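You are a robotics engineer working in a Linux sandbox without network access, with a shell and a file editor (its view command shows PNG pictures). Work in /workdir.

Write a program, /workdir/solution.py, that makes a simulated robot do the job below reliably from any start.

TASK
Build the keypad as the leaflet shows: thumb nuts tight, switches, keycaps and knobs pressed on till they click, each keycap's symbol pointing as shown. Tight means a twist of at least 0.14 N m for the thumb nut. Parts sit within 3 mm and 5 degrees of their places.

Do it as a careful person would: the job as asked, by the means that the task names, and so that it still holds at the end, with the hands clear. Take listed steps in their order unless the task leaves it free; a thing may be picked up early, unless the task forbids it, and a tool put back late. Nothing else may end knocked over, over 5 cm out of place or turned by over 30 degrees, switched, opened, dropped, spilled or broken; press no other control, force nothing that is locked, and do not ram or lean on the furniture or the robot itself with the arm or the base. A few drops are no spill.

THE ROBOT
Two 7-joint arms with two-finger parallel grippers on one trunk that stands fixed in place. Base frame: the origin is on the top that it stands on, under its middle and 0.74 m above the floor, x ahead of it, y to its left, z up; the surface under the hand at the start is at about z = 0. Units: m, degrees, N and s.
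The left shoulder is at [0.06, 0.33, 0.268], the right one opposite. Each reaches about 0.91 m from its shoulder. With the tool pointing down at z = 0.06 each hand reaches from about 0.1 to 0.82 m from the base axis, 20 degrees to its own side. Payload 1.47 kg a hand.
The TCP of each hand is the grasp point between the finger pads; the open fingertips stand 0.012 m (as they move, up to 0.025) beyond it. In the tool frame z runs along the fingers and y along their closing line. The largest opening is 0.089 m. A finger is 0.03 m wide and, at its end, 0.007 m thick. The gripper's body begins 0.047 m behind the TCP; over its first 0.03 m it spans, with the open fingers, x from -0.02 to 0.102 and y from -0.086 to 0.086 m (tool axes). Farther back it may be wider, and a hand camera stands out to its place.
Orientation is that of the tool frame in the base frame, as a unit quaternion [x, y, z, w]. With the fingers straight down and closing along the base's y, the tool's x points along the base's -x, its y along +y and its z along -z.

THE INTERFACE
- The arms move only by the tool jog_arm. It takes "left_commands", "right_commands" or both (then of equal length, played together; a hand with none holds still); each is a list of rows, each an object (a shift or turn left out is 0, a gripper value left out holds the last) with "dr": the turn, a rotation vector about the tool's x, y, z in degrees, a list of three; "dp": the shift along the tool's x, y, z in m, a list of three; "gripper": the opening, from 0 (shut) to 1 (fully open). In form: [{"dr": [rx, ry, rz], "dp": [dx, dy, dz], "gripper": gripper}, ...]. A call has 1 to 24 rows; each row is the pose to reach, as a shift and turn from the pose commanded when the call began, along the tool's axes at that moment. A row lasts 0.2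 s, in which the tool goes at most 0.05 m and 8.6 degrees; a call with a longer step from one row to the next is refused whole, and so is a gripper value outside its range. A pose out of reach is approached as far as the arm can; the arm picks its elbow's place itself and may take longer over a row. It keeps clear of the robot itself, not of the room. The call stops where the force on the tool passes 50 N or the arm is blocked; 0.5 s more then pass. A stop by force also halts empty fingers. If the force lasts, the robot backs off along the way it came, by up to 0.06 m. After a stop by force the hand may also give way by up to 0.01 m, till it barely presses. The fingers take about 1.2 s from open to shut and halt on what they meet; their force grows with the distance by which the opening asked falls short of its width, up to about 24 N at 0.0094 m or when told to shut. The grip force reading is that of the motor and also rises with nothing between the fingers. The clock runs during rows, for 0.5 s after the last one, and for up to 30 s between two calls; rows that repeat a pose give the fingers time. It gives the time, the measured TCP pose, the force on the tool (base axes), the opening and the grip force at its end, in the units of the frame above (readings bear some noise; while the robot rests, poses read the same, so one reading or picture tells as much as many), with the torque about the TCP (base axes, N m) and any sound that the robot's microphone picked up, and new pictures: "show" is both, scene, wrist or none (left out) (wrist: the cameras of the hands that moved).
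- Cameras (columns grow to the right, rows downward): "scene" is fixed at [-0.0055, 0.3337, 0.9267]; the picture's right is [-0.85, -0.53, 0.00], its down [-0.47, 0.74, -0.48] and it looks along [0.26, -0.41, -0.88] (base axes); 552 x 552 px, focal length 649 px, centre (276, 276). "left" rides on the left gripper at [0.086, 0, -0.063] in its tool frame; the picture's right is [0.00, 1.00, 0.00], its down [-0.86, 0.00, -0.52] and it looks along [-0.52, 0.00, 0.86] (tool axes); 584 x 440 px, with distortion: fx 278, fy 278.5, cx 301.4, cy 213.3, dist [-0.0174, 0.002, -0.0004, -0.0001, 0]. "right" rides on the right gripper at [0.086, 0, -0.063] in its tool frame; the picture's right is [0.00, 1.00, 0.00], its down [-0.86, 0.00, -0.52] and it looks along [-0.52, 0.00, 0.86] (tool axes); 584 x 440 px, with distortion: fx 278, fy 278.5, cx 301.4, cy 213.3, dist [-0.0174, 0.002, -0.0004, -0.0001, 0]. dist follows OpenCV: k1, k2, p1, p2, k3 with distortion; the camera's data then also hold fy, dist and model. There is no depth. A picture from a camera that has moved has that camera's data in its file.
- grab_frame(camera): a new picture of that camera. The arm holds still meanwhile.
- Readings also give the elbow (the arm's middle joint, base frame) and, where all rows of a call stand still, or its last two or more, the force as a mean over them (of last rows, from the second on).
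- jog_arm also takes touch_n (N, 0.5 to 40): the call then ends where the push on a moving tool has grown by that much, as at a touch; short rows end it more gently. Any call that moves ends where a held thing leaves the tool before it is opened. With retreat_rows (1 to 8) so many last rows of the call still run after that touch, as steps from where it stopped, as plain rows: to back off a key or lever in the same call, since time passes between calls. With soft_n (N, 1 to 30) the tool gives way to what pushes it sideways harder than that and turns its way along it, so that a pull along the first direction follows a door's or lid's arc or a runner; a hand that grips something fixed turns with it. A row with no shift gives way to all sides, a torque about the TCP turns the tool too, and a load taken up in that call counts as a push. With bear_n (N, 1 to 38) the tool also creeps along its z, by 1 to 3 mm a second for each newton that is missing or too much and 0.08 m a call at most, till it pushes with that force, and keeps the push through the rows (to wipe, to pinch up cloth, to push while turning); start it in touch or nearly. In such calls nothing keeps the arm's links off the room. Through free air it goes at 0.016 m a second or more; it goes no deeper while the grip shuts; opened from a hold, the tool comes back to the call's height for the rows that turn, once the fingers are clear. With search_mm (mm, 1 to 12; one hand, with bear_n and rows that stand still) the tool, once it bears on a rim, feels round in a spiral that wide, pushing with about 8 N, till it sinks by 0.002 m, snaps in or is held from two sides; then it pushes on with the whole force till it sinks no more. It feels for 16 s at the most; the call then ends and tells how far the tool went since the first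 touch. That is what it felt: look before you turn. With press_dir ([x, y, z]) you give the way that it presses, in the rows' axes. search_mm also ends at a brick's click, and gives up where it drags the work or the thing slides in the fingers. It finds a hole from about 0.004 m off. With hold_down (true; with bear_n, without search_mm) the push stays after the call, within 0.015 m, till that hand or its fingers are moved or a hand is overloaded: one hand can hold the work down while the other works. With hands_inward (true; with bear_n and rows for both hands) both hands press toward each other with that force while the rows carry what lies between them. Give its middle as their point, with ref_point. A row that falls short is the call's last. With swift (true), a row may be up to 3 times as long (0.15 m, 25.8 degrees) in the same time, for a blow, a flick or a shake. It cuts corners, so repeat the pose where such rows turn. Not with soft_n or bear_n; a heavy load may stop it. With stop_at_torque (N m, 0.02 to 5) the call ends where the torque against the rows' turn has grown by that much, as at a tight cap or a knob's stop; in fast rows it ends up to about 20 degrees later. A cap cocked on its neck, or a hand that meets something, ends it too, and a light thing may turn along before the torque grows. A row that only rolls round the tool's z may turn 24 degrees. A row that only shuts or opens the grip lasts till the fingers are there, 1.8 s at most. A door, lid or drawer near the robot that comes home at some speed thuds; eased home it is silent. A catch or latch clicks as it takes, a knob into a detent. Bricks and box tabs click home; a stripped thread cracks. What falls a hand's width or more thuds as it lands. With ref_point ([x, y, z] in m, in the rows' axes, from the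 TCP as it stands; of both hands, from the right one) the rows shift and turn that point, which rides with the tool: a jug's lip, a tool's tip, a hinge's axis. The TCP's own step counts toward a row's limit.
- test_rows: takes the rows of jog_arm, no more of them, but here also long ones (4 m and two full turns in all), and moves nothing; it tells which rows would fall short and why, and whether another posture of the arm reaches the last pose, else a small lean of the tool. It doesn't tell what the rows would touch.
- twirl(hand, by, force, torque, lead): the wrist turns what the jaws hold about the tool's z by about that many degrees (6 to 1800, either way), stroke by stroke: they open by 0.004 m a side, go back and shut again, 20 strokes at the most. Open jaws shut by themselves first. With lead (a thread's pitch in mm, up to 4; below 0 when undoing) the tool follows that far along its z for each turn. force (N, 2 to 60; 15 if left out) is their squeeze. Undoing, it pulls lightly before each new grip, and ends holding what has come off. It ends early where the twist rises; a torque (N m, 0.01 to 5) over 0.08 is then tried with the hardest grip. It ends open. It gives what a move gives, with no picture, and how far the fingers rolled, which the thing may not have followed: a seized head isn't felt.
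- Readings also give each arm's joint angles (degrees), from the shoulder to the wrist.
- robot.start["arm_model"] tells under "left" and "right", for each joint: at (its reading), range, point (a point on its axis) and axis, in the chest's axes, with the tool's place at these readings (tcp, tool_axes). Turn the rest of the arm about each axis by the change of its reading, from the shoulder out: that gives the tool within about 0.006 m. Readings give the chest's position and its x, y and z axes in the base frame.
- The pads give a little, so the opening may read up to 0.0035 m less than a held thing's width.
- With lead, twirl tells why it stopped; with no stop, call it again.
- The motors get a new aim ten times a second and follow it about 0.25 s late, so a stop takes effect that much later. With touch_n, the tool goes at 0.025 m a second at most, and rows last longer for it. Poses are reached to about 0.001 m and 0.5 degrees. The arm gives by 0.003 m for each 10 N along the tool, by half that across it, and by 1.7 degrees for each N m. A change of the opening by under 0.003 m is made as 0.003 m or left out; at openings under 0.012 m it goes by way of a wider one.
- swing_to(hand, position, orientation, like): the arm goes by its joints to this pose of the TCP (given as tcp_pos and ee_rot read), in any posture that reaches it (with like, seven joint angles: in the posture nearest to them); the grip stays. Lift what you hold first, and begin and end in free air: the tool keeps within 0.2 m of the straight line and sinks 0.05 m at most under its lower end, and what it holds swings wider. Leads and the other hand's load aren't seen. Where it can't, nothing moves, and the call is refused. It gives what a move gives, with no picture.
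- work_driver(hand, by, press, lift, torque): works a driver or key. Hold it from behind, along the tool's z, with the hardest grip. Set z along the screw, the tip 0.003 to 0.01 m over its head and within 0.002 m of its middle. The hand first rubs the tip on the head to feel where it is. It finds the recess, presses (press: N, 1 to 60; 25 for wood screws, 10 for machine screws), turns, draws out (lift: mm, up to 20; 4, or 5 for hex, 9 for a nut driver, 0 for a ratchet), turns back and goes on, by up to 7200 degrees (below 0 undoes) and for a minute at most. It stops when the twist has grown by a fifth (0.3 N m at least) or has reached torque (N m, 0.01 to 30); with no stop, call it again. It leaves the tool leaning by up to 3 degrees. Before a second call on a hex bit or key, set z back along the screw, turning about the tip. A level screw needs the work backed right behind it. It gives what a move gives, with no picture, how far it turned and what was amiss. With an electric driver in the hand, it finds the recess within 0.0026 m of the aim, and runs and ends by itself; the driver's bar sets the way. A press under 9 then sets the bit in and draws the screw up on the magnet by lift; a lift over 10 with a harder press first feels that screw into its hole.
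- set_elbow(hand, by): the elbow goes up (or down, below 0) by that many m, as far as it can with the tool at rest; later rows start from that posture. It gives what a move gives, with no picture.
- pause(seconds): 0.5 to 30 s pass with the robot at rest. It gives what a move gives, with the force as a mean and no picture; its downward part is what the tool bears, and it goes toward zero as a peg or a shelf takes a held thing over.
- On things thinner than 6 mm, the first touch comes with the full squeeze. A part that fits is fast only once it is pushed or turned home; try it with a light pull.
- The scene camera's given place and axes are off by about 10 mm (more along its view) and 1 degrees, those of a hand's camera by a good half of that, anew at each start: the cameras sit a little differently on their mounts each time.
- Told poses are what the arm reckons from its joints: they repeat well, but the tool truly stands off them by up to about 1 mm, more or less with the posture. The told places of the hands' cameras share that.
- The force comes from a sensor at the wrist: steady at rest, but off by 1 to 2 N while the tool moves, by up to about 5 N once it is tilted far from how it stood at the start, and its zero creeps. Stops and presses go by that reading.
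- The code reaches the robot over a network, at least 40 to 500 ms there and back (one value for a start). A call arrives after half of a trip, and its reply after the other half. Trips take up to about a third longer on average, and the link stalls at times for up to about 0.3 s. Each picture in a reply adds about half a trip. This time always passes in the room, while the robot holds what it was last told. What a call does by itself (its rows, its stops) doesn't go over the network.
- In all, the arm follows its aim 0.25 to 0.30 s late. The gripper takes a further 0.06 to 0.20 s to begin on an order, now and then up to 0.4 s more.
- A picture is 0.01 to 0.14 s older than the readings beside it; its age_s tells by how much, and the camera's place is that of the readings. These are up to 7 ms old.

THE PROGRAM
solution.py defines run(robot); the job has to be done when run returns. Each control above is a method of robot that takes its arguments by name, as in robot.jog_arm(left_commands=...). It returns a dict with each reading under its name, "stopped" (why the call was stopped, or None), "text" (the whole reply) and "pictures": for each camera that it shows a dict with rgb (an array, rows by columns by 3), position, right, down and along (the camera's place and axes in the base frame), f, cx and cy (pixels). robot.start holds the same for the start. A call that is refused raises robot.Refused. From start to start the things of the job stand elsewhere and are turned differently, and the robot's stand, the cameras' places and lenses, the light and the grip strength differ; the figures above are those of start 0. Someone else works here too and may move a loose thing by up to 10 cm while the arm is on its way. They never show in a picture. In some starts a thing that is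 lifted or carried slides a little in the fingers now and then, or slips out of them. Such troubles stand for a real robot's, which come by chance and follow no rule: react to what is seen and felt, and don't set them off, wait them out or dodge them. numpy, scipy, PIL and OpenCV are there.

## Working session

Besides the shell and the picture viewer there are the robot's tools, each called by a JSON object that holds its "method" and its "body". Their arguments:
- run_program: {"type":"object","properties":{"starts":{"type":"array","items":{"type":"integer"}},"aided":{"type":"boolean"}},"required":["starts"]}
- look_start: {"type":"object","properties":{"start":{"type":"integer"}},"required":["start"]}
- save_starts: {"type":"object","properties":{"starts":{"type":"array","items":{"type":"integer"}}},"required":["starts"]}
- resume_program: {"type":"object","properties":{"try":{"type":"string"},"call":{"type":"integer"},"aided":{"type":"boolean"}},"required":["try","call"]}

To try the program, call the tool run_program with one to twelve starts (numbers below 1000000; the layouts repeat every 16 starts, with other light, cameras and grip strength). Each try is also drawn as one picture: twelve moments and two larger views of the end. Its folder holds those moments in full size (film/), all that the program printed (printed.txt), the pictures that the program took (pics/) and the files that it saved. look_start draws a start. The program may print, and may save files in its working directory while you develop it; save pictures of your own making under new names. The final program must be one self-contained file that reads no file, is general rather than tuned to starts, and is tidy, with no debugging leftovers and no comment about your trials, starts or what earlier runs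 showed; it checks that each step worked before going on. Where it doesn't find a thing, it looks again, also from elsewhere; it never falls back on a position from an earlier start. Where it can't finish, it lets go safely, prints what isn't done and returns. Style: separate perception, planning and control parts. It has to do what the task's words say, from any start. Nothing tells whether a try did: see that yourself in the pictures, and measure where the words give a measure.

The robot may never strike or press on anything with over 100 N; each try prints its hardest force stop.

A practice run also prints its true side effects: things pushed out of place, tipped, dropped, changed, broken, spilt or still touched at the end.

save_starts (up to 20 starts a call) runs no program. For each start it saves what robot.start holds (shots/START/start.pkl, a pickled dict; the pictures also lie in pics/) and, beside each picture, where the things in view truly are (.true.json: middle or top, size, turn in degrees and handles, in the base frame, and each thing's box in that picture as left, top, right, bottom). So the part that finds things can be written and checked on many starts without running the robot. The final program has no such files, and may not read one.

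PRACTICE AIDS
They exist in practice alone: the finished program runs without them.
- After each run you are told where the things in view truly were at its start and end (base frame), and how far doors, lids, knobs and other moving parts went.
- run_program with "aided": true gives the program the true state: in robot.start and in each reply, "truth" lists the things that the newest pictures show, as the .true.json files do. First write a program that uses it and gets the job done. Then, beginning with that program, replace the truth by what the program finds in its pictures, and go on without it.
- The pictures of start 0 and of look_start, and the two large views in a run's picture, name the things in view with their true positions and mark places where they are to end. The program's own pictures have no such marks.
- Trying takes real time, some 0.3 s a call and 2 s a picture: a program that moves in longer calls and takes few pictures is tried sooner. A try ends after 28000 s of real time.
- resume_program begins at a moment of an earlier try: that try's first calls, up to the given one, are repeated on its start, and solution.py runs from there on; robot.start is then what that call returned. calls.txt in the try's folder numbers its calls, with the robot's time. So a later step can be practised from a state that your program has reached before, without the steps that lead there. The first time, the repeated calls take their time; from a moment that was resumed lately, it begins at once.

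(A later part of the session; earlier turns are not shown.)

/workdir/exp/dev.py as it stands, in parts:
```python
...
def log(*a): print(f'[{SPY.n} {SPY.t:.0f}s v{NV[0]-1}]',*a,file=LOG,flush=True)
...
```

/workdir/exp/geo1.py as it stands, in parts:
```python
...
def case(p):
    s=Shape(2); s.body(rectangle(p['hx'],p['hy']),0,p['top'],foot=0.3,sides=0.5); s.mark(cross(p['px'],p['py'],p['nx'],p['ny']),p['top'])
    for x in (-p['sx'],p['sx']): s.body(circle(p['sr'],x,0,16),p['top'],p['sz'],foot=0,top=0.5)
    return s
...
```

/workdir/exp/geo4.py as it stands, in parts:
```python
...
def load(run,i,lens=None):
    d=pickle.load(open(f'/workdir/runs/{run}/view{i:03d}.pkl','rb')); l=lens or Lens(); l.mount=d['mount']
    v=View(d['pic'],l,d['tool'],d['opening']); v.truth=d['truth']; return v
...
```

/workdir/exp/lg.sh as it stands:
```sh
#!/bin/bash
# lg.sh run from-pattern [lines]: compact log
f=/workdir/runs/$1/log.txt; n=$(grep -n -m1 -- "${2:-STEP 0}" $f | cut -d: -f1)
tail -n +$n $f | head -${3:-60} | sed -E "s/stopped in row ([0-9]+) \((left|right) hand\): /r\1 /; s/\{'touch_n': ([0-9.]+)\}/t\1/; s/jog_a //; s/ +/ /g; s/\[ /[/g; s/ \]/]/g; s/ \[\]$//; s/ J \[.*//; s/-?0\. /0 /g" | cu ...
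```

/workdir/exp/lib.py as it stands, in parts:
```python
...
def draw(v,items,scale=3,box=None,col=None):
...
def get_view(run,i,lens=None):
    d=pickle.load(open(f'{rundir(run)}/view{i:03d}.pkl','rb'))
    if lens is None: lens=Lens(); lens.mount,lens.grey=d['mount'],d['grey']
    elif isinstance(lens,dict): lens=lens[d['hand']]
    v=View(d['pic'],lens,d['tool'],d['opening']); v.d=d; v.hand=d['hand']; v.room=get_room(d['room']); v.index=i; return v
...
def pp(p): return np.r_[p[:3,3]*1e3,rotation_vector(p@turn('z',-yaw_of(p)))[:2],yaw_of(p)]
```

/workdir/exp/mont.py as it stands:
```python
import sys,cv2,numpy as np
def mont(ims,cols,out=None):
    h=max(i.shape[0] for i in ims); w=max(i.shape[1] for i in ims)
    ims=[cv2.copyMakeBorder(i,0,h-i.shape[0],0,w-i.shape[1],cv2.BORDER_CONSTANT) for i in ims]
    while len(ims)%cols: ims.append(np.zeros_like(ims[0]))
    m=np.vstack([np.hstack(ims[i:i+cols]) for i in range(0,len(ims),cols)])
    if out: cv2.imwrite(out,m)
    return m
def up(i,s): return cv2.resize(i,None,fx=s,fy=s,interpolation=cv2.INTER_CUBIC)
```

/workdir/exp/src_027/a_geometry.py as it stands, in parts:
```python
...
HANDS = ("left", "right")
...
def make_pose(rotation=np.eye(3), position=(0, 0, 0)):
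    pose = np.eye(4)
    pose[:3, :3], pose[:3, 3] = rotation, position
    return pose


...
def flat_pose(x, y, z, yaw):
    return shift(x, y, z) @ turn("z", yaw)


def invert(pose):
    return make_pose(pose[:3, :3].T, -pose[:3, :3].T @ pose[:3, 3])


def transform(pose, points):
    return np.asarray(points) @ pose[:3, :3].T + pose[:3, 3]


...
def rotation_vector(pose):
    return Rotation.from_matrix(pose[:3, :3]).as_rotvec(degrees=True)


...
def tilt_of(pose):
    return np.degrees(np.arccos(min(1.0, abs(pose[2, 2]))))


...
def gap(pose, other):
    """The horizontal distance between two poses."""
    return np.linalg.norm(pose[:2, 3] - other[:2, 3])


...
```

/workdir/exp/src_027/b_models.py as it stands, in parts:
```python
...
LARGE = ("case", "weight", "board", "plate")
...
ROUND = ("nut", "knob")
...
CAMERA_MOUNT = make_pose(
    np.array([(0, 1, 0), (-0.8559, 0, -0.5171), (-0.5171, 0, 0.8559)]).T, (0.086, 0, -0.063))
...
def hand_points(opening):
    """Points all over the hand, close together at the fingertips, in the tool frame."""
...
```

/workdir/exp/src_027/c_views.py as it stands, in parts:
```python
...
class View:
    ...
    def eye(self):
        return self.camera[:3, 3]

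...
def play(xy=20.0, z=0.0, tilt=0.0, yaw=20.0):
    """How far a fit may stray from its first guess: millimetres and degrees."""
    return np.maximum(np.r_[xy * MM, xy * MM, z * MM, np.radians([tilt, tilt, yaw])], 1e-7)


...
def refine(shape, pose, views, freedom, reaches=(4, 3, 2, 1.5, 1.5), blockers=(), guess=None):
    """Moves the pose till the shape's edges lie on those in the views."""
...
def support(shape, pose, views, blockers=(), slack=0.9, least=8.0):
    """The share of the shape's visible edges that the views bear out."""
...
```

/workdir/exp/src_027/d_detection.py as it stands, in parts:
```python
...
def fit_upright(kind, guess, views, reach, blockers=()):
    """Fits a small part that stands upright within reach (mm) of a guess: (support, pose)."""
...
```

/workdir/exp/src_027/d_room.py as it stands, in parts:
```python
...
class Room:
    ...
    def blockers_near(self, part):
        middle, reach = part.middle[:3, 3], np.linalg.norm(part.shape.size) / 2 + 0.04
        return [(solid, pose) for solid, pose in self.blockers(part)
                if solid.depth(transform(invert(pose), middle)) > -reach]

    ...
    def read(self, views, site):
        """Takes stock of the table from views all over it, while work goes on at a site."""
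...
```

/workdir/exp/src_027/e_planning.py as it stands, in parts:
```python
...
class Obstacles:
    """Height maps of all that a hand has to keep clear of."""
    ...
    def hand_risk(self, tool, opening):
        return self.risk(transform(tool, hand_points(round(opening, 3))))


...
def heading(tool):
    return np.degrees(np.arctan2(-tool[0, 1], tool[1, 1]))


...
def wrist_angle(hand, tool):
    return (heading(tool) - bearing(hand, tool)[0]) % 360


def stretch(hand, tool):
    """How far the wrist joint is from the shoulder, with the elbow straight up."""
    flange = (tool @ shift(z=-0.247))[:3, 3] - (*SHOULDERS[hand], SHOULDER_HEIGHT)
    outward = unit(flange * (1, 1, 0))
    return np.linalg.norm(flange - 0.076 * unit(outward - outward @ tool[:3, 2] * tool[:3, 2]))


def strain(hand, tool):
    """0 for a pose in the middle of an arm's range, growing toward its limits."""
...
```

```bash
cd /workdir && grep -h "passed its limit" runs/*/log.txt | cut -c1-420; ls runs | tail -12; exp/lg.sh 027_start2 "STEP 1" 32 | grep -v "short\|swing\|t4 z" | cut -c1-170
```

```text
[735 1170s v165]    jog_a r {'touch_n': 2} z 33.0 F [0.8, 1.1, 1.4] w 17.0 part [ 16.02 -81.98   2.72   0.13   0.42 175.87] ['stops so far: 1, the hardest at 50 N', 'stopped in row 8 (right hand): the force on the tool passed its limit at 50 N (the readings are from after the stop)']
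021_start10
022_start1
022_start10
023_start10
024_start1
024_start10
024_start2
025_start1
026_start1
027_start1
027_start10
027_start2
[54 76s v15] STEP 1 lay_in ('weight', 0, 0) call 54
[58 107s v15] CHOOSE weight [390.76 220.21 0.4 34.76] left fit cost 0.6 head -145 wrist 233 tilt 0 open 40 spin 0 span 0.273
[62 114s v16] closer weight True sup 0.66 d [-0.38 -0.21 -0.42 0 0 0.46] z -0.0 col 1.00 true d[0.43 0.18 1.12] yaw 35.0 tilt 0
[65 117s v17] closer weight True sup 0.72 d [-0.44 -0.16 0.01 0 0 0.1] z -0.0 col 1.00 true d[0.69 0.56 1.11] yaw 35.0 tilt 0
[68 123s v18] inhand weight rest sup 0.85 d(tool) [0.18 -0.04 -0.] [0 0 0.24] true d[0.7 0.33 1.11] yaw 35.0 tilt 0
[73 131s v19] inhand weight air sup 0.65 d(tool) [-0.01 -0.03 -0.04] [-0.59 -0.37 0.07] true d[-1.58 -0.26 -0.23] yaw -88.0 tilt 0
[73 131s v19] track True sup 0.87 d [0.69 0.81 0.17 0.04] z 0.5
[74 134s v19] l t2 z 48.7 F [0.4, -0.3, -1.0] w 26.1 part [0.55 0.15 19.47 0.08 0.08 0.11] ['r5 touch']
[76 137s v19] l t2 z 48.6 F [0.6, -0.4, -0.2] w 26.1 part [1.06 0.43 19.37 0.08 0.08 0.11] ['r4 touch']
[78 140s v19] l t2 z 48.8 F [0.2, -0.2, -1.3] w 26.1 part [-0.56 -0.02 19.57 0.08 0.08 0.11] ['r4 touch']
[80 144s v19] l t2 z 48.8 F [0.7, -0.1, -1.7] w 26.1 part [-0.43 -0.88 19.57 0.16 0.16 0.11] ['r4 touch']
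[82 147s v19] l t2 z 48.7 F [0.1, -0.3, -1.2] w 26.1 part [0.73 0.98 19.47 0.16 0.16 0.11] ['r4 touch']
[84 150s v19] l t2 z 48.4 F [0.3, -0.6, -0.3] w 26.1 part [2.31 0.13 19.17 0.16 0.16 0.11] ['r4 touch']
[86 153s v19] l t2 z 48.7 F [0.4, -0.2, -1.5] w 26.1 part [-1.44 0.61 19.47 0.08 0.08 0.11] ['r5 touch']
[88 156s v19] l t2 z 48.8 F [0.1, -0.3, -1.7] w 26.1 part [0.6 -0.12 19.57 0.16 0.16 0.11] ['r4 touch']
[90 159s v19] l t2 z 48.7 F [0.3, -0.3, -0.3] w 26.1 part [0.18 1.16 19.47 0.08 0.08 0.11] ['r4 touch']
[92 162s v19] l t2 z 48.8 F [0.3, -0.3, -1.2] w 26.1 part [0.64 1.28 19.57 0.16 0.16 0.11] ['r4 touch']
[94 165s v19] l t2 z 47.9 F [0.1, -0.2, -1.5] w 26.1 part [-1.23 -0.68 18.67 -0.49 0.01 0.11] ['r4 touch']
[95 167s v19] SETBACK the weight doesn't find its way in
[100 176s v19] l t2 z 29.0 F [0.2, -0.2, -1.3] w 26.1 part [-175.62 45.22 -0.23 -0.02 -0.26 27.91] ['r8 touch']
[102 179s v19] SET DOWN weight [323.65 145.97 0 0 0 -60.26] 
[154 249s v35] inspect weight none
[154 249s v35] SURVEY 2 cpu 14 views 16 case [283.23 -30.51 0.59 -88.16] missing {} odd [('board', array([439.3 , -32.92, 13.78, -4.99, -0.17, 106.76])), ('plate', array(
[158 269s v35] CHOOSE weight [325.01 145.64 -0.4 119.83] left fit cost 0.4 head 120 wrist 155 tilt 0 open 40 spin 180 span 0.247
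[162 276s v36] closer weight True sup 0.61 d [0.35 0.02 0.39 0 0 -0.] z -0.0 col 1.00 true d[0.19 -0.94 1.11] yaw -60.0 tilt 0
[165 279s v37] closer weight True sup 0.49 d [0.04 0.04 -0.01 0 0 0.07] z -0.0 col 1.00 true d[0.24 -0.95 1.12] yaw -60.0 tilt 0
[168 284s v38] inhand weight rest sup 0.71 d(tool) [-0.27 -0.24 -0.] [0 0 0.71] true d[-0.08 -0.37 1.12] yaw -60.0 tilt 0
[173 290s v39] inhand weight air sup 0.73 d(tool) [-0.01 -0.01 0.05] [-0.34 -0.71 -0.56] true d[-0.86 -0.38 0.98] yaw -88.0 tilt 0
[173 290s v39] track True sup 0.87 d [0.31 0.01 -0.8 -0.02] z -0.2
[174 293s v39] l t2 z 48.9 F [0.0, 0.1, -1.6] w 26.1 part [-0.64 0.37 20.48 0 -0.16 -179.87] ['r6 touch']
```

```bash
cd /workdir/exp && cat > t60.py <<'E'
from lib import *
v=get_view('027_start10',165); room=v.room; st=pickle.load(open('/workdir/runs/027_start10/step15.pkl','rb')); room.clutter=st['clutter']
part=[p for p in room.loose if p.kind=='green'][0]; held=invert(v.tool)@part.pose
tool=flat_pose(.21617,-.1425,0.0027,89.79)@invert(held)
print(pp(tool),heading(tool),wrist_angle('right',tool),stretch('right',tool),strain('right',tool))
ob=Obstacles(room,part); print(ob.hand_risk(tool,0.018))
P=transform(invert(room.case.pose)@tool,hand_points(0.018))*1e3
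m=(np.abs(P[:,0])<110)&(np.abs(P[:,1])<45)&(P[:,2]<70); print(P[m].round(0))
print('camera',transform(invert(room.case.pose)@tool,CAMERA_MOUNT[:3,3])*1e3)
E
python3 t60.py
```

```text
[ 219.05 -142.71   33.23  175.9    -0.96   -0.33] 179.73574940680166 130.07339752902678 0.2490167504531057 0.0
0.0
[[ 19. -42.  68.]
 [ 19. -42.  68.]
 [ 32. -43.  68.]
 [  6. -41.  68.]
 [ 45. -44.  68.]
 [ -7. -40.  68.]
 [ 58. -45.  68.]
 [-20. -39.  68.]
 [-33. -38.  68.]
 [ 28. -24.  60.]
 [ 12. -23.  60.]
 [ 46. -25.  60.]
 [ -5. -22.  60.]
 [ 65. -27.  60.]
 [-24. -20.  60.]
 [ 29. -10.  54.]
 [ 14.  -9.  54.]
 [ 47. -11.  54.]
 [ -4.  -8.  54.]
 [ 66. -13.  54.]
 [-23.  -6.  54.]
 [ 31.   4.  48.]
 [ 15.   5.  47.]
 [ 48.   3.  48.]
 [ -3.   7.  47.]
 [ 67.   1.  48.]
 [-22.   8.  47.]
 [ 32.  18.  41.]
 [ 16.  19.  41.]
 [ 50.  17.  41.]
 [ -2.  21.  41.]
 [ 68.  15.  41.]
 [-21.  22.  41.]
 [ 33.  32.  35.]
 [ 17.  33.  35.]
 [ 51.  31.  35.]
 [ -1.  35.  35.]
 [ 70.  30.  35.]
 [-20.  36.  35.]
 [ 32.  30.  69.]
 [ 16.  32.  69.]
 [ 50.  29.  69.]
 [ -2.  33.  69.]
 [ 69.  28.  69.]
 [-20.  34.  68.]
 [ 33.  44.  62.]
 [ 51.  43.  62.]
 [ 70.  42.  62.]]
camera [24.   24.8  56.01]
```

```bash
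cd /workdir/exp && cat > t61.py <<'E'
from lib import *
ims=[]
for run,i,kind in (('027_start10',172,'yellow'),('027_start10',117,'switch'),('027_start1',115,'green'),('027_start1',143,'white')):
    a,b=get_view(run,i-1),get_view(run,i); room=b.room
    part=min([p for p in room.loose if p.kind==kind],key=lambda p:gap(p.pose,b.tool)); bl=room.blockers_near(part)
    second=gap(a.tool,b.tool)<0.09 and b.d['n']-a.d['n']<4
    V=[a,b] if second else [b]
    q,pose=fit_upright(kind,part.pose,V,1 if second else 8,bl)
    print(run,i,second,pp(part.pose),pp(pose),[round(support(part.shape,pose,[v],bl),2) for v in V],'own',fit_upright(kind,part.pose,[b],8,bl)[0],pp(fit_upright(kind,part.pose,[b],8,bl)[1]))
    ims+=[draw(v,[(part.shape,pose)],3,(400,400)) for v in (a,b)]
mont(ims,4,'/workdir/v/a.png')
E
python3 t61.py
```

```text
027_start10 172 True [ 358.19 -340.18    0.01   -0.      0.    -61.2 ] [ 358.22 -340.29    0.06   -0.      0.    -60.89] [np.float64(0.74), np.float64(0.41)] own 0.6931965705520413 [ 358.47 -341.09    0.     -0.      0.    -61.18]
027_start10 117 True [374.21 -72.03   0.    -0.    -0.    45.31] [374.26 -72.09   0.03  -0.    -0.    46.17] [np.float64(0.6), np.float64(0.35)] own 0.5687858597943133 [375.14 -72.04   0.    -0.    -0.    45.54]
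027_start1 115 False [235.83  53.09   0.01  -0.    -0.    72.18] [ 235.68   53.98    0.01    0.     -0.   -107.92] [np.float64(0.3)] own 0.3019298667222206 [ 235.68   53.98    0.01    0.     -0.   -107.92]
027_start1 143 True [204.27 -55.67   0.01   0.     0.   165.36] [204.65 -54.48   0.06  -0.     0.   165.46] [np.float64(0.57), np.float64(0.22)] own 0.5407139004892461 [205.37 -54.64   0.    -0.     0.   164.36]
```

View /workdir/v/a.png

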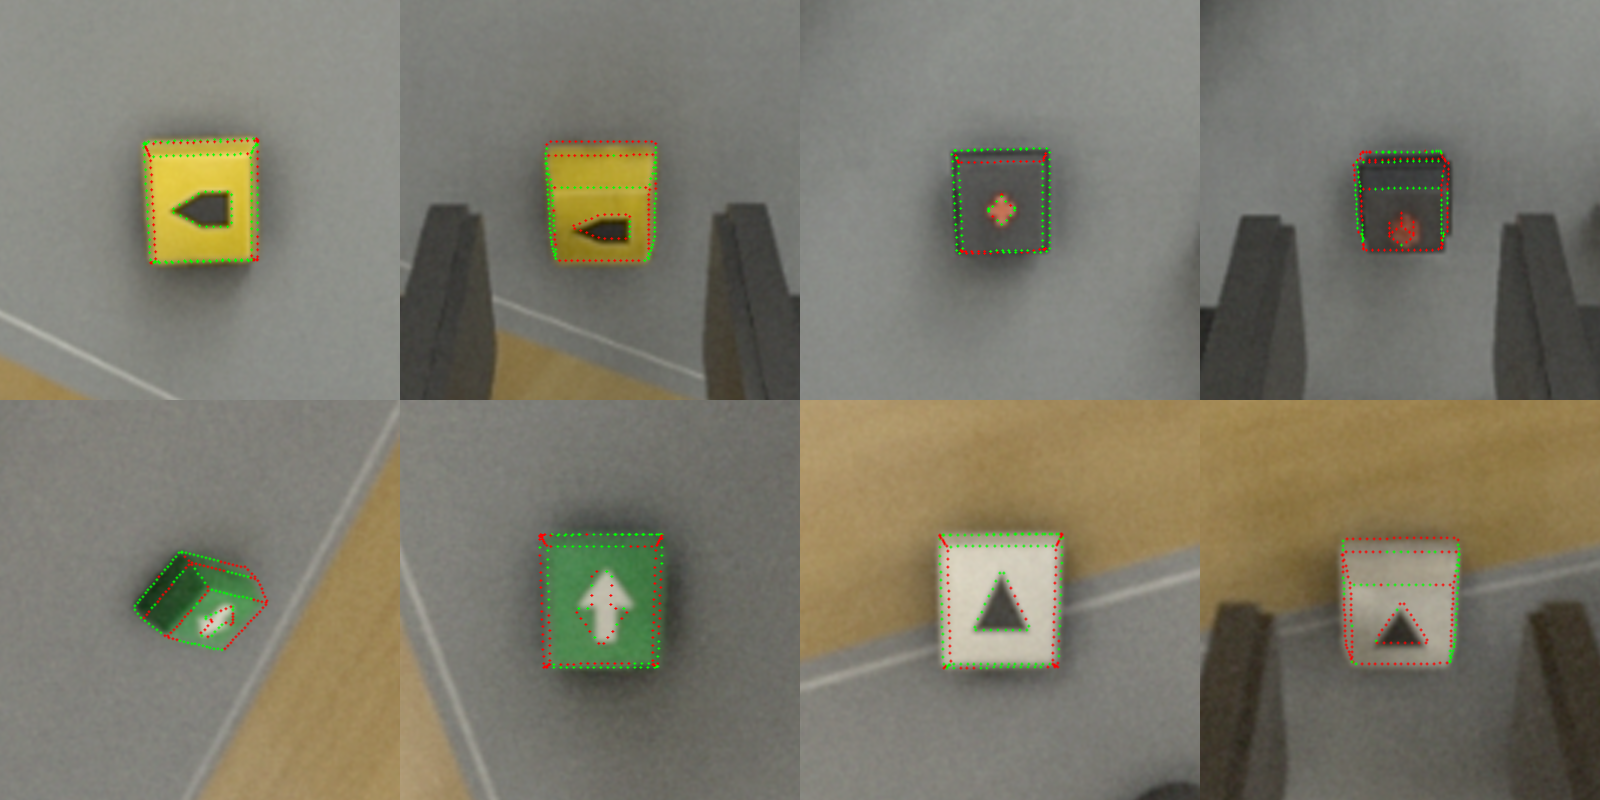

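```bash
cd /workdir/exp && cat > t62.py <<'E'
from lib import *
import re
for run in ('027_start10','027_start1'):
    L=open(f'/workdir/runs/{run}/log.txt').read().split('\n')
    for l in L:
        m=re.match(r'\[\d+ \d+s v(\d+)\]\s+inhand (\w+) rest',l)
        if not m or m[2] in LARGE: continue
        i=int(m[1]); kind=m[2]; a,b,c=(get_view(run,j) for j in (i-2,i-1,i)); room=b.room
        part=min([p for p in room.loose if p.kind==kind],key=lambda p:gap(p.pose,b.tool)); bl=room.blockers_near(part); S=part.shape; yaw=0 if kind in ROUND else 5
        p1=refine(S,part.pose,[a],play(5,0,0,yaw),(3,2,1.5,1.5),bl)
        own=[fit_upright(kind,p1,[v],2,bl)[1] for v in (b,c)]
        d=[(invert(c.tool)[:3,:3]@(o[:3,3]-p1[:3,3]))*1e3 for o in own]
        pf=refine(S,p1,[a,b],play(5,3,0,yaw),(4,3,2,1.5,1.5),bl)
        print(run[4:],i,kind,b.hand[0],'at',(p1[:2,3]*1e3).round(),'head %.0f tilt %.0f'%(heading(c.tool),tilt_of(c.tool)),'d2',d[0][:2],'d3',d[1][:2],'zfree %.2f'%(pf[2,3]*1e3),'sup',np.array([support(S,pf,[v],bl) for v in (a,b)]))
E
python3 t62.py
```

```text
start10 50 nut l at [197. -83.] head 90 tilt 0 d2 [ 0.56 -0.39] d3 [ 0.35 -0.31] zfree -0.52 sup [0.7  0.77]
start10 69 nut r at [206. -86.] head 90 tilt 0 d2 [-0.34 -0.06] d3 [ 0.02 -0.8 ] zfree 0.55 sup [0.71 0.78]
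start10 93 nut r at [ 219. -315.] head 60 tilt 24 d2 [0.08 0.05] d3 [ 0.05 -0.01] zfree -0.12 sup [0.55 0.62]
start10 96 nut r at [ 216. -142.] head -75 tilt 0 d2 [0.31 0.04] d3 [-0.25  0.47] zfree -0.37 sup [0.69 0.81]
start10 108 switch r at [ 306. -304.] head 42 tilt 0 d2 [-0.32 -0.02] d3 [-0.27 -0.04] zfree 0.56 sup [0.63 0.58]
start10 113 switch r at [264.  62.] head 93 tilt 0 d2 [-0.45  0.05] d3 [-0.92 -0.62] zfree 0.82 sup [0.66 0.58]
start10 136 switch l at [267. 152.] head 92 tilt 0 d2 [-0.56  0.03] d3 [-0.77 -0.43] zfree 0.81 sup [0.7  0.67]
start10 141 switch l at [289.  19.] head 65 tilt 0 d2 [ 0.32 -0.05] d3 [ 0.06 -0.36] zfree -0.41 sup [0.65 0.67]
start10 146 switch l at [374. -72.] head 136 tilt 0 d2 [-0.13  0.16] d3 [-0.16  0.02] zfree 0.22 sup [0.79 0.61]
start10 151 switch l at [103. 198.] head 71 tilt 24 d2 [-0.28 -0.11] d3 [-0.72  0.08] zfree 0.35 sup [0.66 0.59]
start10 154 switch l at [180. 110.] head 106 tilt 0 d2 [-0.08  0.09] d3 [-0.35  0.44] zfree 0.14 sup [0.71 0.64]
start10 160 red r at [ 433. -403.] head -144 tilt 0 d2 [-0.35  0.17] d3 [-0.4  -0.25] zfree 0.50 sup [0.7  0.76]
start10 165 green r at [ 145. -195.] head -141 tilt 24 d2 [0.25 0.01] d3 [-0.43  0.25] zfree -0.13 sup [0.7  0.77]
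start10 168 green r at [ 215. -143.] head -88 tilt 0 d2 [-0.15  0.1 ] d3 [ 0.02 -0.87] zfree 0.55 sup [0.76 0.62]
start10 191 yellow r at [ 359. -340.] head -61 tilt 0 d2 [ 0.2  -0.89] d3 [-0.57 -1.43] zfree 0.16 sup [0.68 0.66]
start10 196 white r at [ 199. -406.] head 21 tilt 24 d2 [-0.35  0.21] d3 [-0.13  1.21] zfree 0.87 sup [0.7  0.63]
start10 199 white r at [ 299. -299.] head -134 tilt 0 d2 [-0.68 -0.09] d3 [-0.51 -0.82] zfree 1.04 sup [0.7  0.79]
start10 204 blue r at [106. -61.] head 154 tilt 0 d2 [0.07 0.16] d3 [0.08 0.15] zfree -0.19 sup [0.65 0.75]
start10 209 purple r at [ 366. -212.] head -155 tilt 0 d2 [-0.15  0.02] d3 [-0.04  0.03] zfree 0.02 sup [0.75 0.67]
start10 214 knob r at [ 139. -117.] head -60 tilt 0 d2 [-0.11  0.14] d3 [-0.13  0.16] zfree 0.11 sup [0.76 0.79]
start10 219 knob r at [  23. -218.] head -120 tilt 34 d2 [-0.32  0.11] d3 [-0.8  -0.57] zfree 0.29 sup [0.84 0.84]
start10 222 knob r at [180. -81.] head -150 tilt 0 d2 [-0.12 -0.15] d3 [-0.26 -0.41] zfree 0.15 sup [0.68 0.84]
start1 50 nut l at [ 170. -182.] head 60 tilt 0 d2 [0.54 0.03] d3 [0.66 0.42] zfree -0.98 sup [0.49 0.63]
start1 57 nut r at [ 115. -184.] head 30 tilt 24 d2 [ 0.45 -0.47] d3 [-0.23  0.7 ] zfree -0.60 sup [0.46 0.49]
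start1 60 nut r at [ 181. -117.] head -75 tilt 0 d2 [ 0.03 -0.1 ] d3 [-0.04 -0.28] zfree -0.03 sup [0.51 0.63]
start1 72 switch r at [162.  23.] head 148 tilt 0 d2 [-0.22  0.23] d3 [-0.38  0.56] zfree 0.36 sup [0.6  0.53]
start1 77 switch r at [206.  92.] head 150 tilt 0 d2 [-0.26 -0.22] d3 [-0.49 -0.95] zfree 0.42 sup [0.53 0.53]
start1 82 switch r at [209.  -4.] head -91 tilt 0 d2 [-0.15  0.61] d3 [-0.81  0.01] zfree 0.29 sup [0.64 0.53]
start1 87 switch r at [85. -1.] head -160 tilt 0 d2 [-0.21  0.1 ] d3 [-0.16 -0.22] zfree 1.34 sup [0.61 0.52]
start1 92 switch l at [ 122. -138.] head 15 tilt 0 d2 [ 0.33 -0.19] d3 [-0.18 -0.27] zfree -0.38 sup [0.53 0.47]
start1 97 switch l at [ 89. 206.] head 151 tilt 34 d2 [-0.73 -0.26] d3 [-1.52 -0.61] zfree 0.36 sup [0.6  0.66]
start1 100 switch l at [179. 122.] head -105 tilt 0 d2 [0.11 0.31] d3 [0.08 0.42] zfree -0.10 sup [0.45 0.53]
start1 106 red r at [  74. -185.] head 116 tilt 24 d2 [-0.41 -0.43] d3 [ 0.33 -0.92] zfree 1.59 sup [0.56 0.54]
start1 112 red r at [ 179. -119.] head 179 tilt 0 d2 [-0.16 -0.75] d3 [ 0.36 -0.83] zfree 0.11 sup [0.32 0.73]
start1 134 green l at [236.  54.] head -108 tilt 0 d2 [-0.18  0.08] d3 [ 0.06 -0.85] zfree 0.61 sup [0.56 0.57]
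start1 139 yellow r at [ 354. -344.] head -164 tilt 0 d2 [-0.58  0.9 ] d3 [-0.36  1.12] zfree 0.89 sup [0.43 0.63]
start1 162 white l at [204. -56.] head -15 tilt 0 d2 [-0.12  0.85] d3 [2.26 0.24] zfree 0.21 sup [0.55 0.55]
start1 167 blue l at [ 242. -234.] head -32 tilt 0 d2 [0.79 0.75] d3 [0.22 0.12] zfree -0.93 sup [0.5  0.61]
start1 172 purple l at [ 252. -129.] head 77 tilt 0 d2 [ 0.07 -0.1 ] d3 [ 0.01 -0.06] zfree -0.15 sup [0.6  0.56]
start1 177 knob l at [248. -34.] head -120 tilt 0 d2 [-0.74  0.71] d3 [0.09 0.8 ] zfree 0.56 sup [0.39 0.65]
start1 196 knob r at [ 313. -187.] head -90 tilt 0 d2 [-0.31 -0.53] d3 [-0.14 -0.25] zfree 0.18 sup [0.47 0.65]
```

```bash
cd /workdir/exp && cat > t63.py <<'E'
from lib import *
for run in ('027_start10','027_start1'):
    D={h:[] for h in HANDS}
    for i in range(220):
        d=pickle.load(open(f'/workdir/runs/{run}/view{i:03d}.pkl','rb')); p=d['pic']
        C=make_pose(np.array([p['right'],p['down'],p['along']]).T,p['position']); M=invert(d['tool'])@C@invert(CAMERA_MOUNT)
        D[d['hand']].append(np.r_[M[:3,3]*1e3,rotation_vector(M),i])
    for h in HANDS:
        A=np.array(D[h]); print(run,h,'mean',A[:,:6].mean(0),'sd',A[:,:6].std(0),'max',np.abs(A[:,:6]-A[:,:6].mean(0)).max(0))
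    A=np.array(D['right']+D['left']); 
    for i in ((171,172,189,190,116,117) if run.endswith('10') else (110,111,137,138,142,143,160,161,175,176)): print(A[A[:,6]==i][0])
print({k:v for k,v in p.items() if k!='rgb'})
E
python3 t63.py
```

```text
027_start10 left mean [ 0.21  0.14 -0.64 -0.05  0.03  0.05] sd [0.33 0.3  0.23 0.11 0.13 0.06] max [0.87 0.98 0.8  0.26 0.38 0.14]
027_start10 right mean [ 0.08  0.07  0.37  0.01 -0.02  0.04] sd [0.65 0.56 0.25 0.1  0.11 0.06] max [1.28 1.45 0.88 0.23 0.25 0.2 ]
[ -0.5   -0.19   0.43   0.11  -0.13   0.06 171.  ]
[ -0.42  -0.17   0.33   0.02  -0.06   0.04 172.  ]
[ -0.81   0.05   0.54   0.16  -0.05   0.07 189.  ]
[ -1.03   0.14   0.13   0.16  -0.13   0.11 190.  ]
[ -0.07  -0.13   0.62   0.12   0.03   0.1  116.  ]
[ -0.31  -0.44   0.98   0.24   0.06   0.06 117.  ]
027_start1 left mean [ 0.28 -0.05 -0.59 -0.01 -0.01  0.02] sd [0.33 0.32 0.24 0.07 0.08 0.06] max [1.11 1.79 0.84 0.18 0.22 0.17]
027_start1 right mean [ 0.32 -0.02  0.37  0.01 -0.02  0.  ] sd [0.52 0.6  0.24 0.07 0.07 0.06] max [1.36 1.3  0.91 0.23 0.29 0.17]
[  1.02  -0.17   0.25   0.02  -0.01   0.04 110.  ]
[  0.74   0.16   0.93   0.08  -0.05   0.03 111.  ]
[  0.89  -0.05   0.46   0.07  -0.04   0.06 137.  ]
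[  1.68  -0.42   0.21  -0.06  -0.02   0.04 138.  ]
[ -0.17   0.24   0.48  -0.01   0.01  -0.04 142.  ]
[ -0.58   0.23   1.28  -0.08   0.02  -0.05 143.  ]
[  0.38  -0.46  -0.47  -0.01  -0.04   0.03 160.  ]
[  0.02  -0.31  -0.67   0.11  -0.11   0.07 161.  ]
[  0.01   0.    -1.03   0.04  -0.03   0.01 175.  ]
[  1.11  -0.73  -0.48   0.02  -0.04   0.11 176.  ]
{'position': array([0.27, 0.03, 0.28]), 'right': array([-0.,  1.,  0.]), 'down': array([0.86, 0.  , 0.52]), 'along': array([ 0.52,  0.  , -0.86]), 'f': 278.0, 'cx': 301.4, 'cy': 213.3, 'fy': 278.5, 'dist': array([-0.02,  0.  , -0.  , -0.  ,  0.  ]), 'model': 'radial', 'age_s': 0.045}
```

```bash
cd /workdir/exp && cat > t64.py <<'E'
from lib import *
import re
def cam_tool(v):
    p=v.picture; R=Rotation.from_matrix(np.array([p['right'],p['down'],p['along']]).T).as_matrix(); return make_pose(R,p['position'])@invert(CAMERA_MOUNT)
for mode in (0,1,2):
  D=[]
  for run in ('027_start10','027_start1'):
    L=open(f'/workdir/runs/{run}/log.txt').read().split('\n')
    for l in L:
        m=re.match(r'\[\d+ \d+s v(\d+)\]\s+inhand (\w+) rest',l)
        if not m or m[2] in LARGE: continue
        i=int(m[1]); kind=m[2]; a,b,c=(get_view(run,j) for j in (i-2,i-1,i)); room=b.room
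        for v in (a,b,c):
            if mode==1: v.tool=cam_tool(v)
            if mode==2: v.tool=make_pose(cam_tool(v)[:3,:3],v.tool[:3,3])
        part=min([p for p in room.loose if p.kind==kind],key=lambda p:gap(p.pose,b.tool)); bl=room.blockers_near(part); S=part.shape; yaw=0 if kind in ROUND else 5
        p1=fit_upright(kind,part.pose,[a],3,bl)[1]
        own=[fit_upright(kind,p1,[v],2,bl)[1] for v in (b,c)]
        d=[(invert(c.tool)[:3,:3]@(o[:3,3]-p1[:3,3]))*1e3 for o in own]
        pf=refine(S,p1,[a,b],play(5,3,0,yaw),(4,3,2,1.5,1.5),bl)
        D.append(np.r_[d[0][:2],d[1][:2],pf[2,3]*1e3,[support(S,pf,[v],bl) for v in (a,b)],b.hand=='left'])
  D=np.array(D); print(mode,'mean',D.mean(0),'sd',D.std(0),'z left',D[D[:,-1]>0,4].mean(),D[D[:,-1]>0,4].std(),'right',D[D[:,-1]==0,4].mean(),D[D[:,-1]==0,4].std())
E
python3 t64.py; python3 - <<'E'
import pickle
d=pickle.load(open('/workdir/runs/027_start1/view175.pkl','rb')); p=d['pic']; print([list(p[k]) for k in ('position','right','down','along')], d['tool'][:3,3])
E
```

```text
0 mean [-0.1  -0.07 -0.17 -0.24  0.22  0.61  0.63  0.37] sd [0.35 0.4  0.52 0.67 0.54 0.12 0.11 0.48] z left -0.014863492434146308 0.5287088356978807 right 0.36034399928706873 0.5039107864829474
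1 mean [-0.04 -0.09 -0.11 -0.24  0.14  0.61  0.65  0.37] sd [0.49 0.54 0.65 0.71 0.58 0.11 0.1  0.48] z left 0.6221877663375956 0.43496767779806095 right -0.14030107190948857 0.46480196173975286
2 mean [-0.12 -0.07 -0.17 -0.28  0.25  0.61  0.64  0.37] sd [0.32 0.48 0.48 0.69 0.57 0.12 0.11 0.48] z left 0.022523000062950382 0.5119935741981523 right 0.3793813266368313 0.557758258970704
[[np.float64(0.2561), np.float64(-0.0211), np.float64(0.1482)], [np.float64(0.866), np.float64(-0.5001), np.float64(0.0011)], [np.float64(-0.4281), np.float64(-0.7402), np.float64(0.5184)], [np.float64(-0.2584), np.float64(-0.4494), np.float64(-0.8551)]] [ 0.2131 -0.0957  0.0843]
```

```bash
cd /workdir/exp && sed -i 's/for mode in (0,1,2):/for mode in (0,0.3,0.5,0.7):/; s/if mode==1: v.tool=cam_tool(v)/m=invert(v.tool)@cam_tool(v); v.tool=v.tool@small_pose(mode*np.r_[m[:3,3],np.radians(rotation_vector(m))])/' t64.py && python3 t64.py; cat > t65.py <<'E'
from lib import *
for run in ('027_start10','027_start1','027_start2'):
    D={h:[] for h in HANDS}
    for i in range(125):
        d=pickle.load(open(f'/workdir/runs/{run}/view{i:03d}.pkl','rb')); p=d['pic']
        C=make_pose(np.array([p['right'],p['down'],p['along']]).T,p['position']); T=d['tool']; T2=C@invert(CAMERA_MOUNT)
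        D[d['hand']].append((T,(T2[:3,3]-T[:3,3])*1e3))
    for h in HANDS:
        A=np.vstack([np.c_[np.eye(3),T[:3,:3]] for T,_ in D[h]]); b=np.concatenate([e for _,e in D[h]]); x=np.linalg.lstsq(A,b,rcond=0.05)[0]
        print(run,h,'base',x[:3],'tool',x[3:],'rest sd',(b-A@x).reshape(-1,3).std(0))
E
python3 t65.py
```

```text
0 mean [-0.1  -0.07 -0.17 -0.24  0.22  0.61  0.63  0.37] sd [0.35 0.4  0.52 0.67 0.54 0.12 0.11 0.48] z left -0.014863492434146308 0.5287088356978807 right 0.36034399928706873 0.5039107864829474
0.3 mean [-0.08 -0.02 -0.16 -0.18  0.23  0.61  0.64  0.37] sd [0.29 0.43 0.41 0.59 0.51 0.12 0.11 0.48] z left 0.1771970401735191 0.4378943474423183 right 0.2582110155692358 0.5508801723005803
0.5 mean [-0.08 -0.03 -0.15 -0.27  0.2   0.61  0.64  0.37] sd [0.29 0.45 0.45 0.65 0.44 0.11 0.11 0.48] z left 0.30900156860054767 0.40740037476451163 right 0.1376053766714788 0.43970222836544126
0.7 mean [-0.06 -0.09 -0.15 -0.32  0.17  0.61  0.64  0.37] sd [0.34 0.5  0.53 0.75 0.45 0.11 0.11 0.48] z left 0.44507022813641295 0.3966613985476911 right 0.016176402323962447 0.4087100654297055
027_start10 left base [-0.43 -0.13  0.32] tool [ 0.17 -0.05 -0.32] rest sd [0.19 0.19 0.27]
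027_start10 right base [ 0.39 -0.74 -0.2 ] tool [ 0.21 -0.06  0.21] rest sd [0.17 0.18 0.25]
027_start1 left base [-0.1  -0.31  0.49] tool [ 0.21 -0.07 -0.06] rest sd [0.32 0.26 0.28]
027_start1 right base [ 0.72  0.25 -0.31] tool [ 0.15 -0.    0.08] rest sd [0.2  0.21 0.2 ]
027_start2 left base [-0.29  0.18  0.36] tool [ 0.17  0.22 -0.36] rest sd [0.28 0.27 0.24]
027_start2 right base [ 0.04 -0.99 -0.23] tool [0.2  0.17 0.25] rest sd [0.25 0.27 0.32]
```

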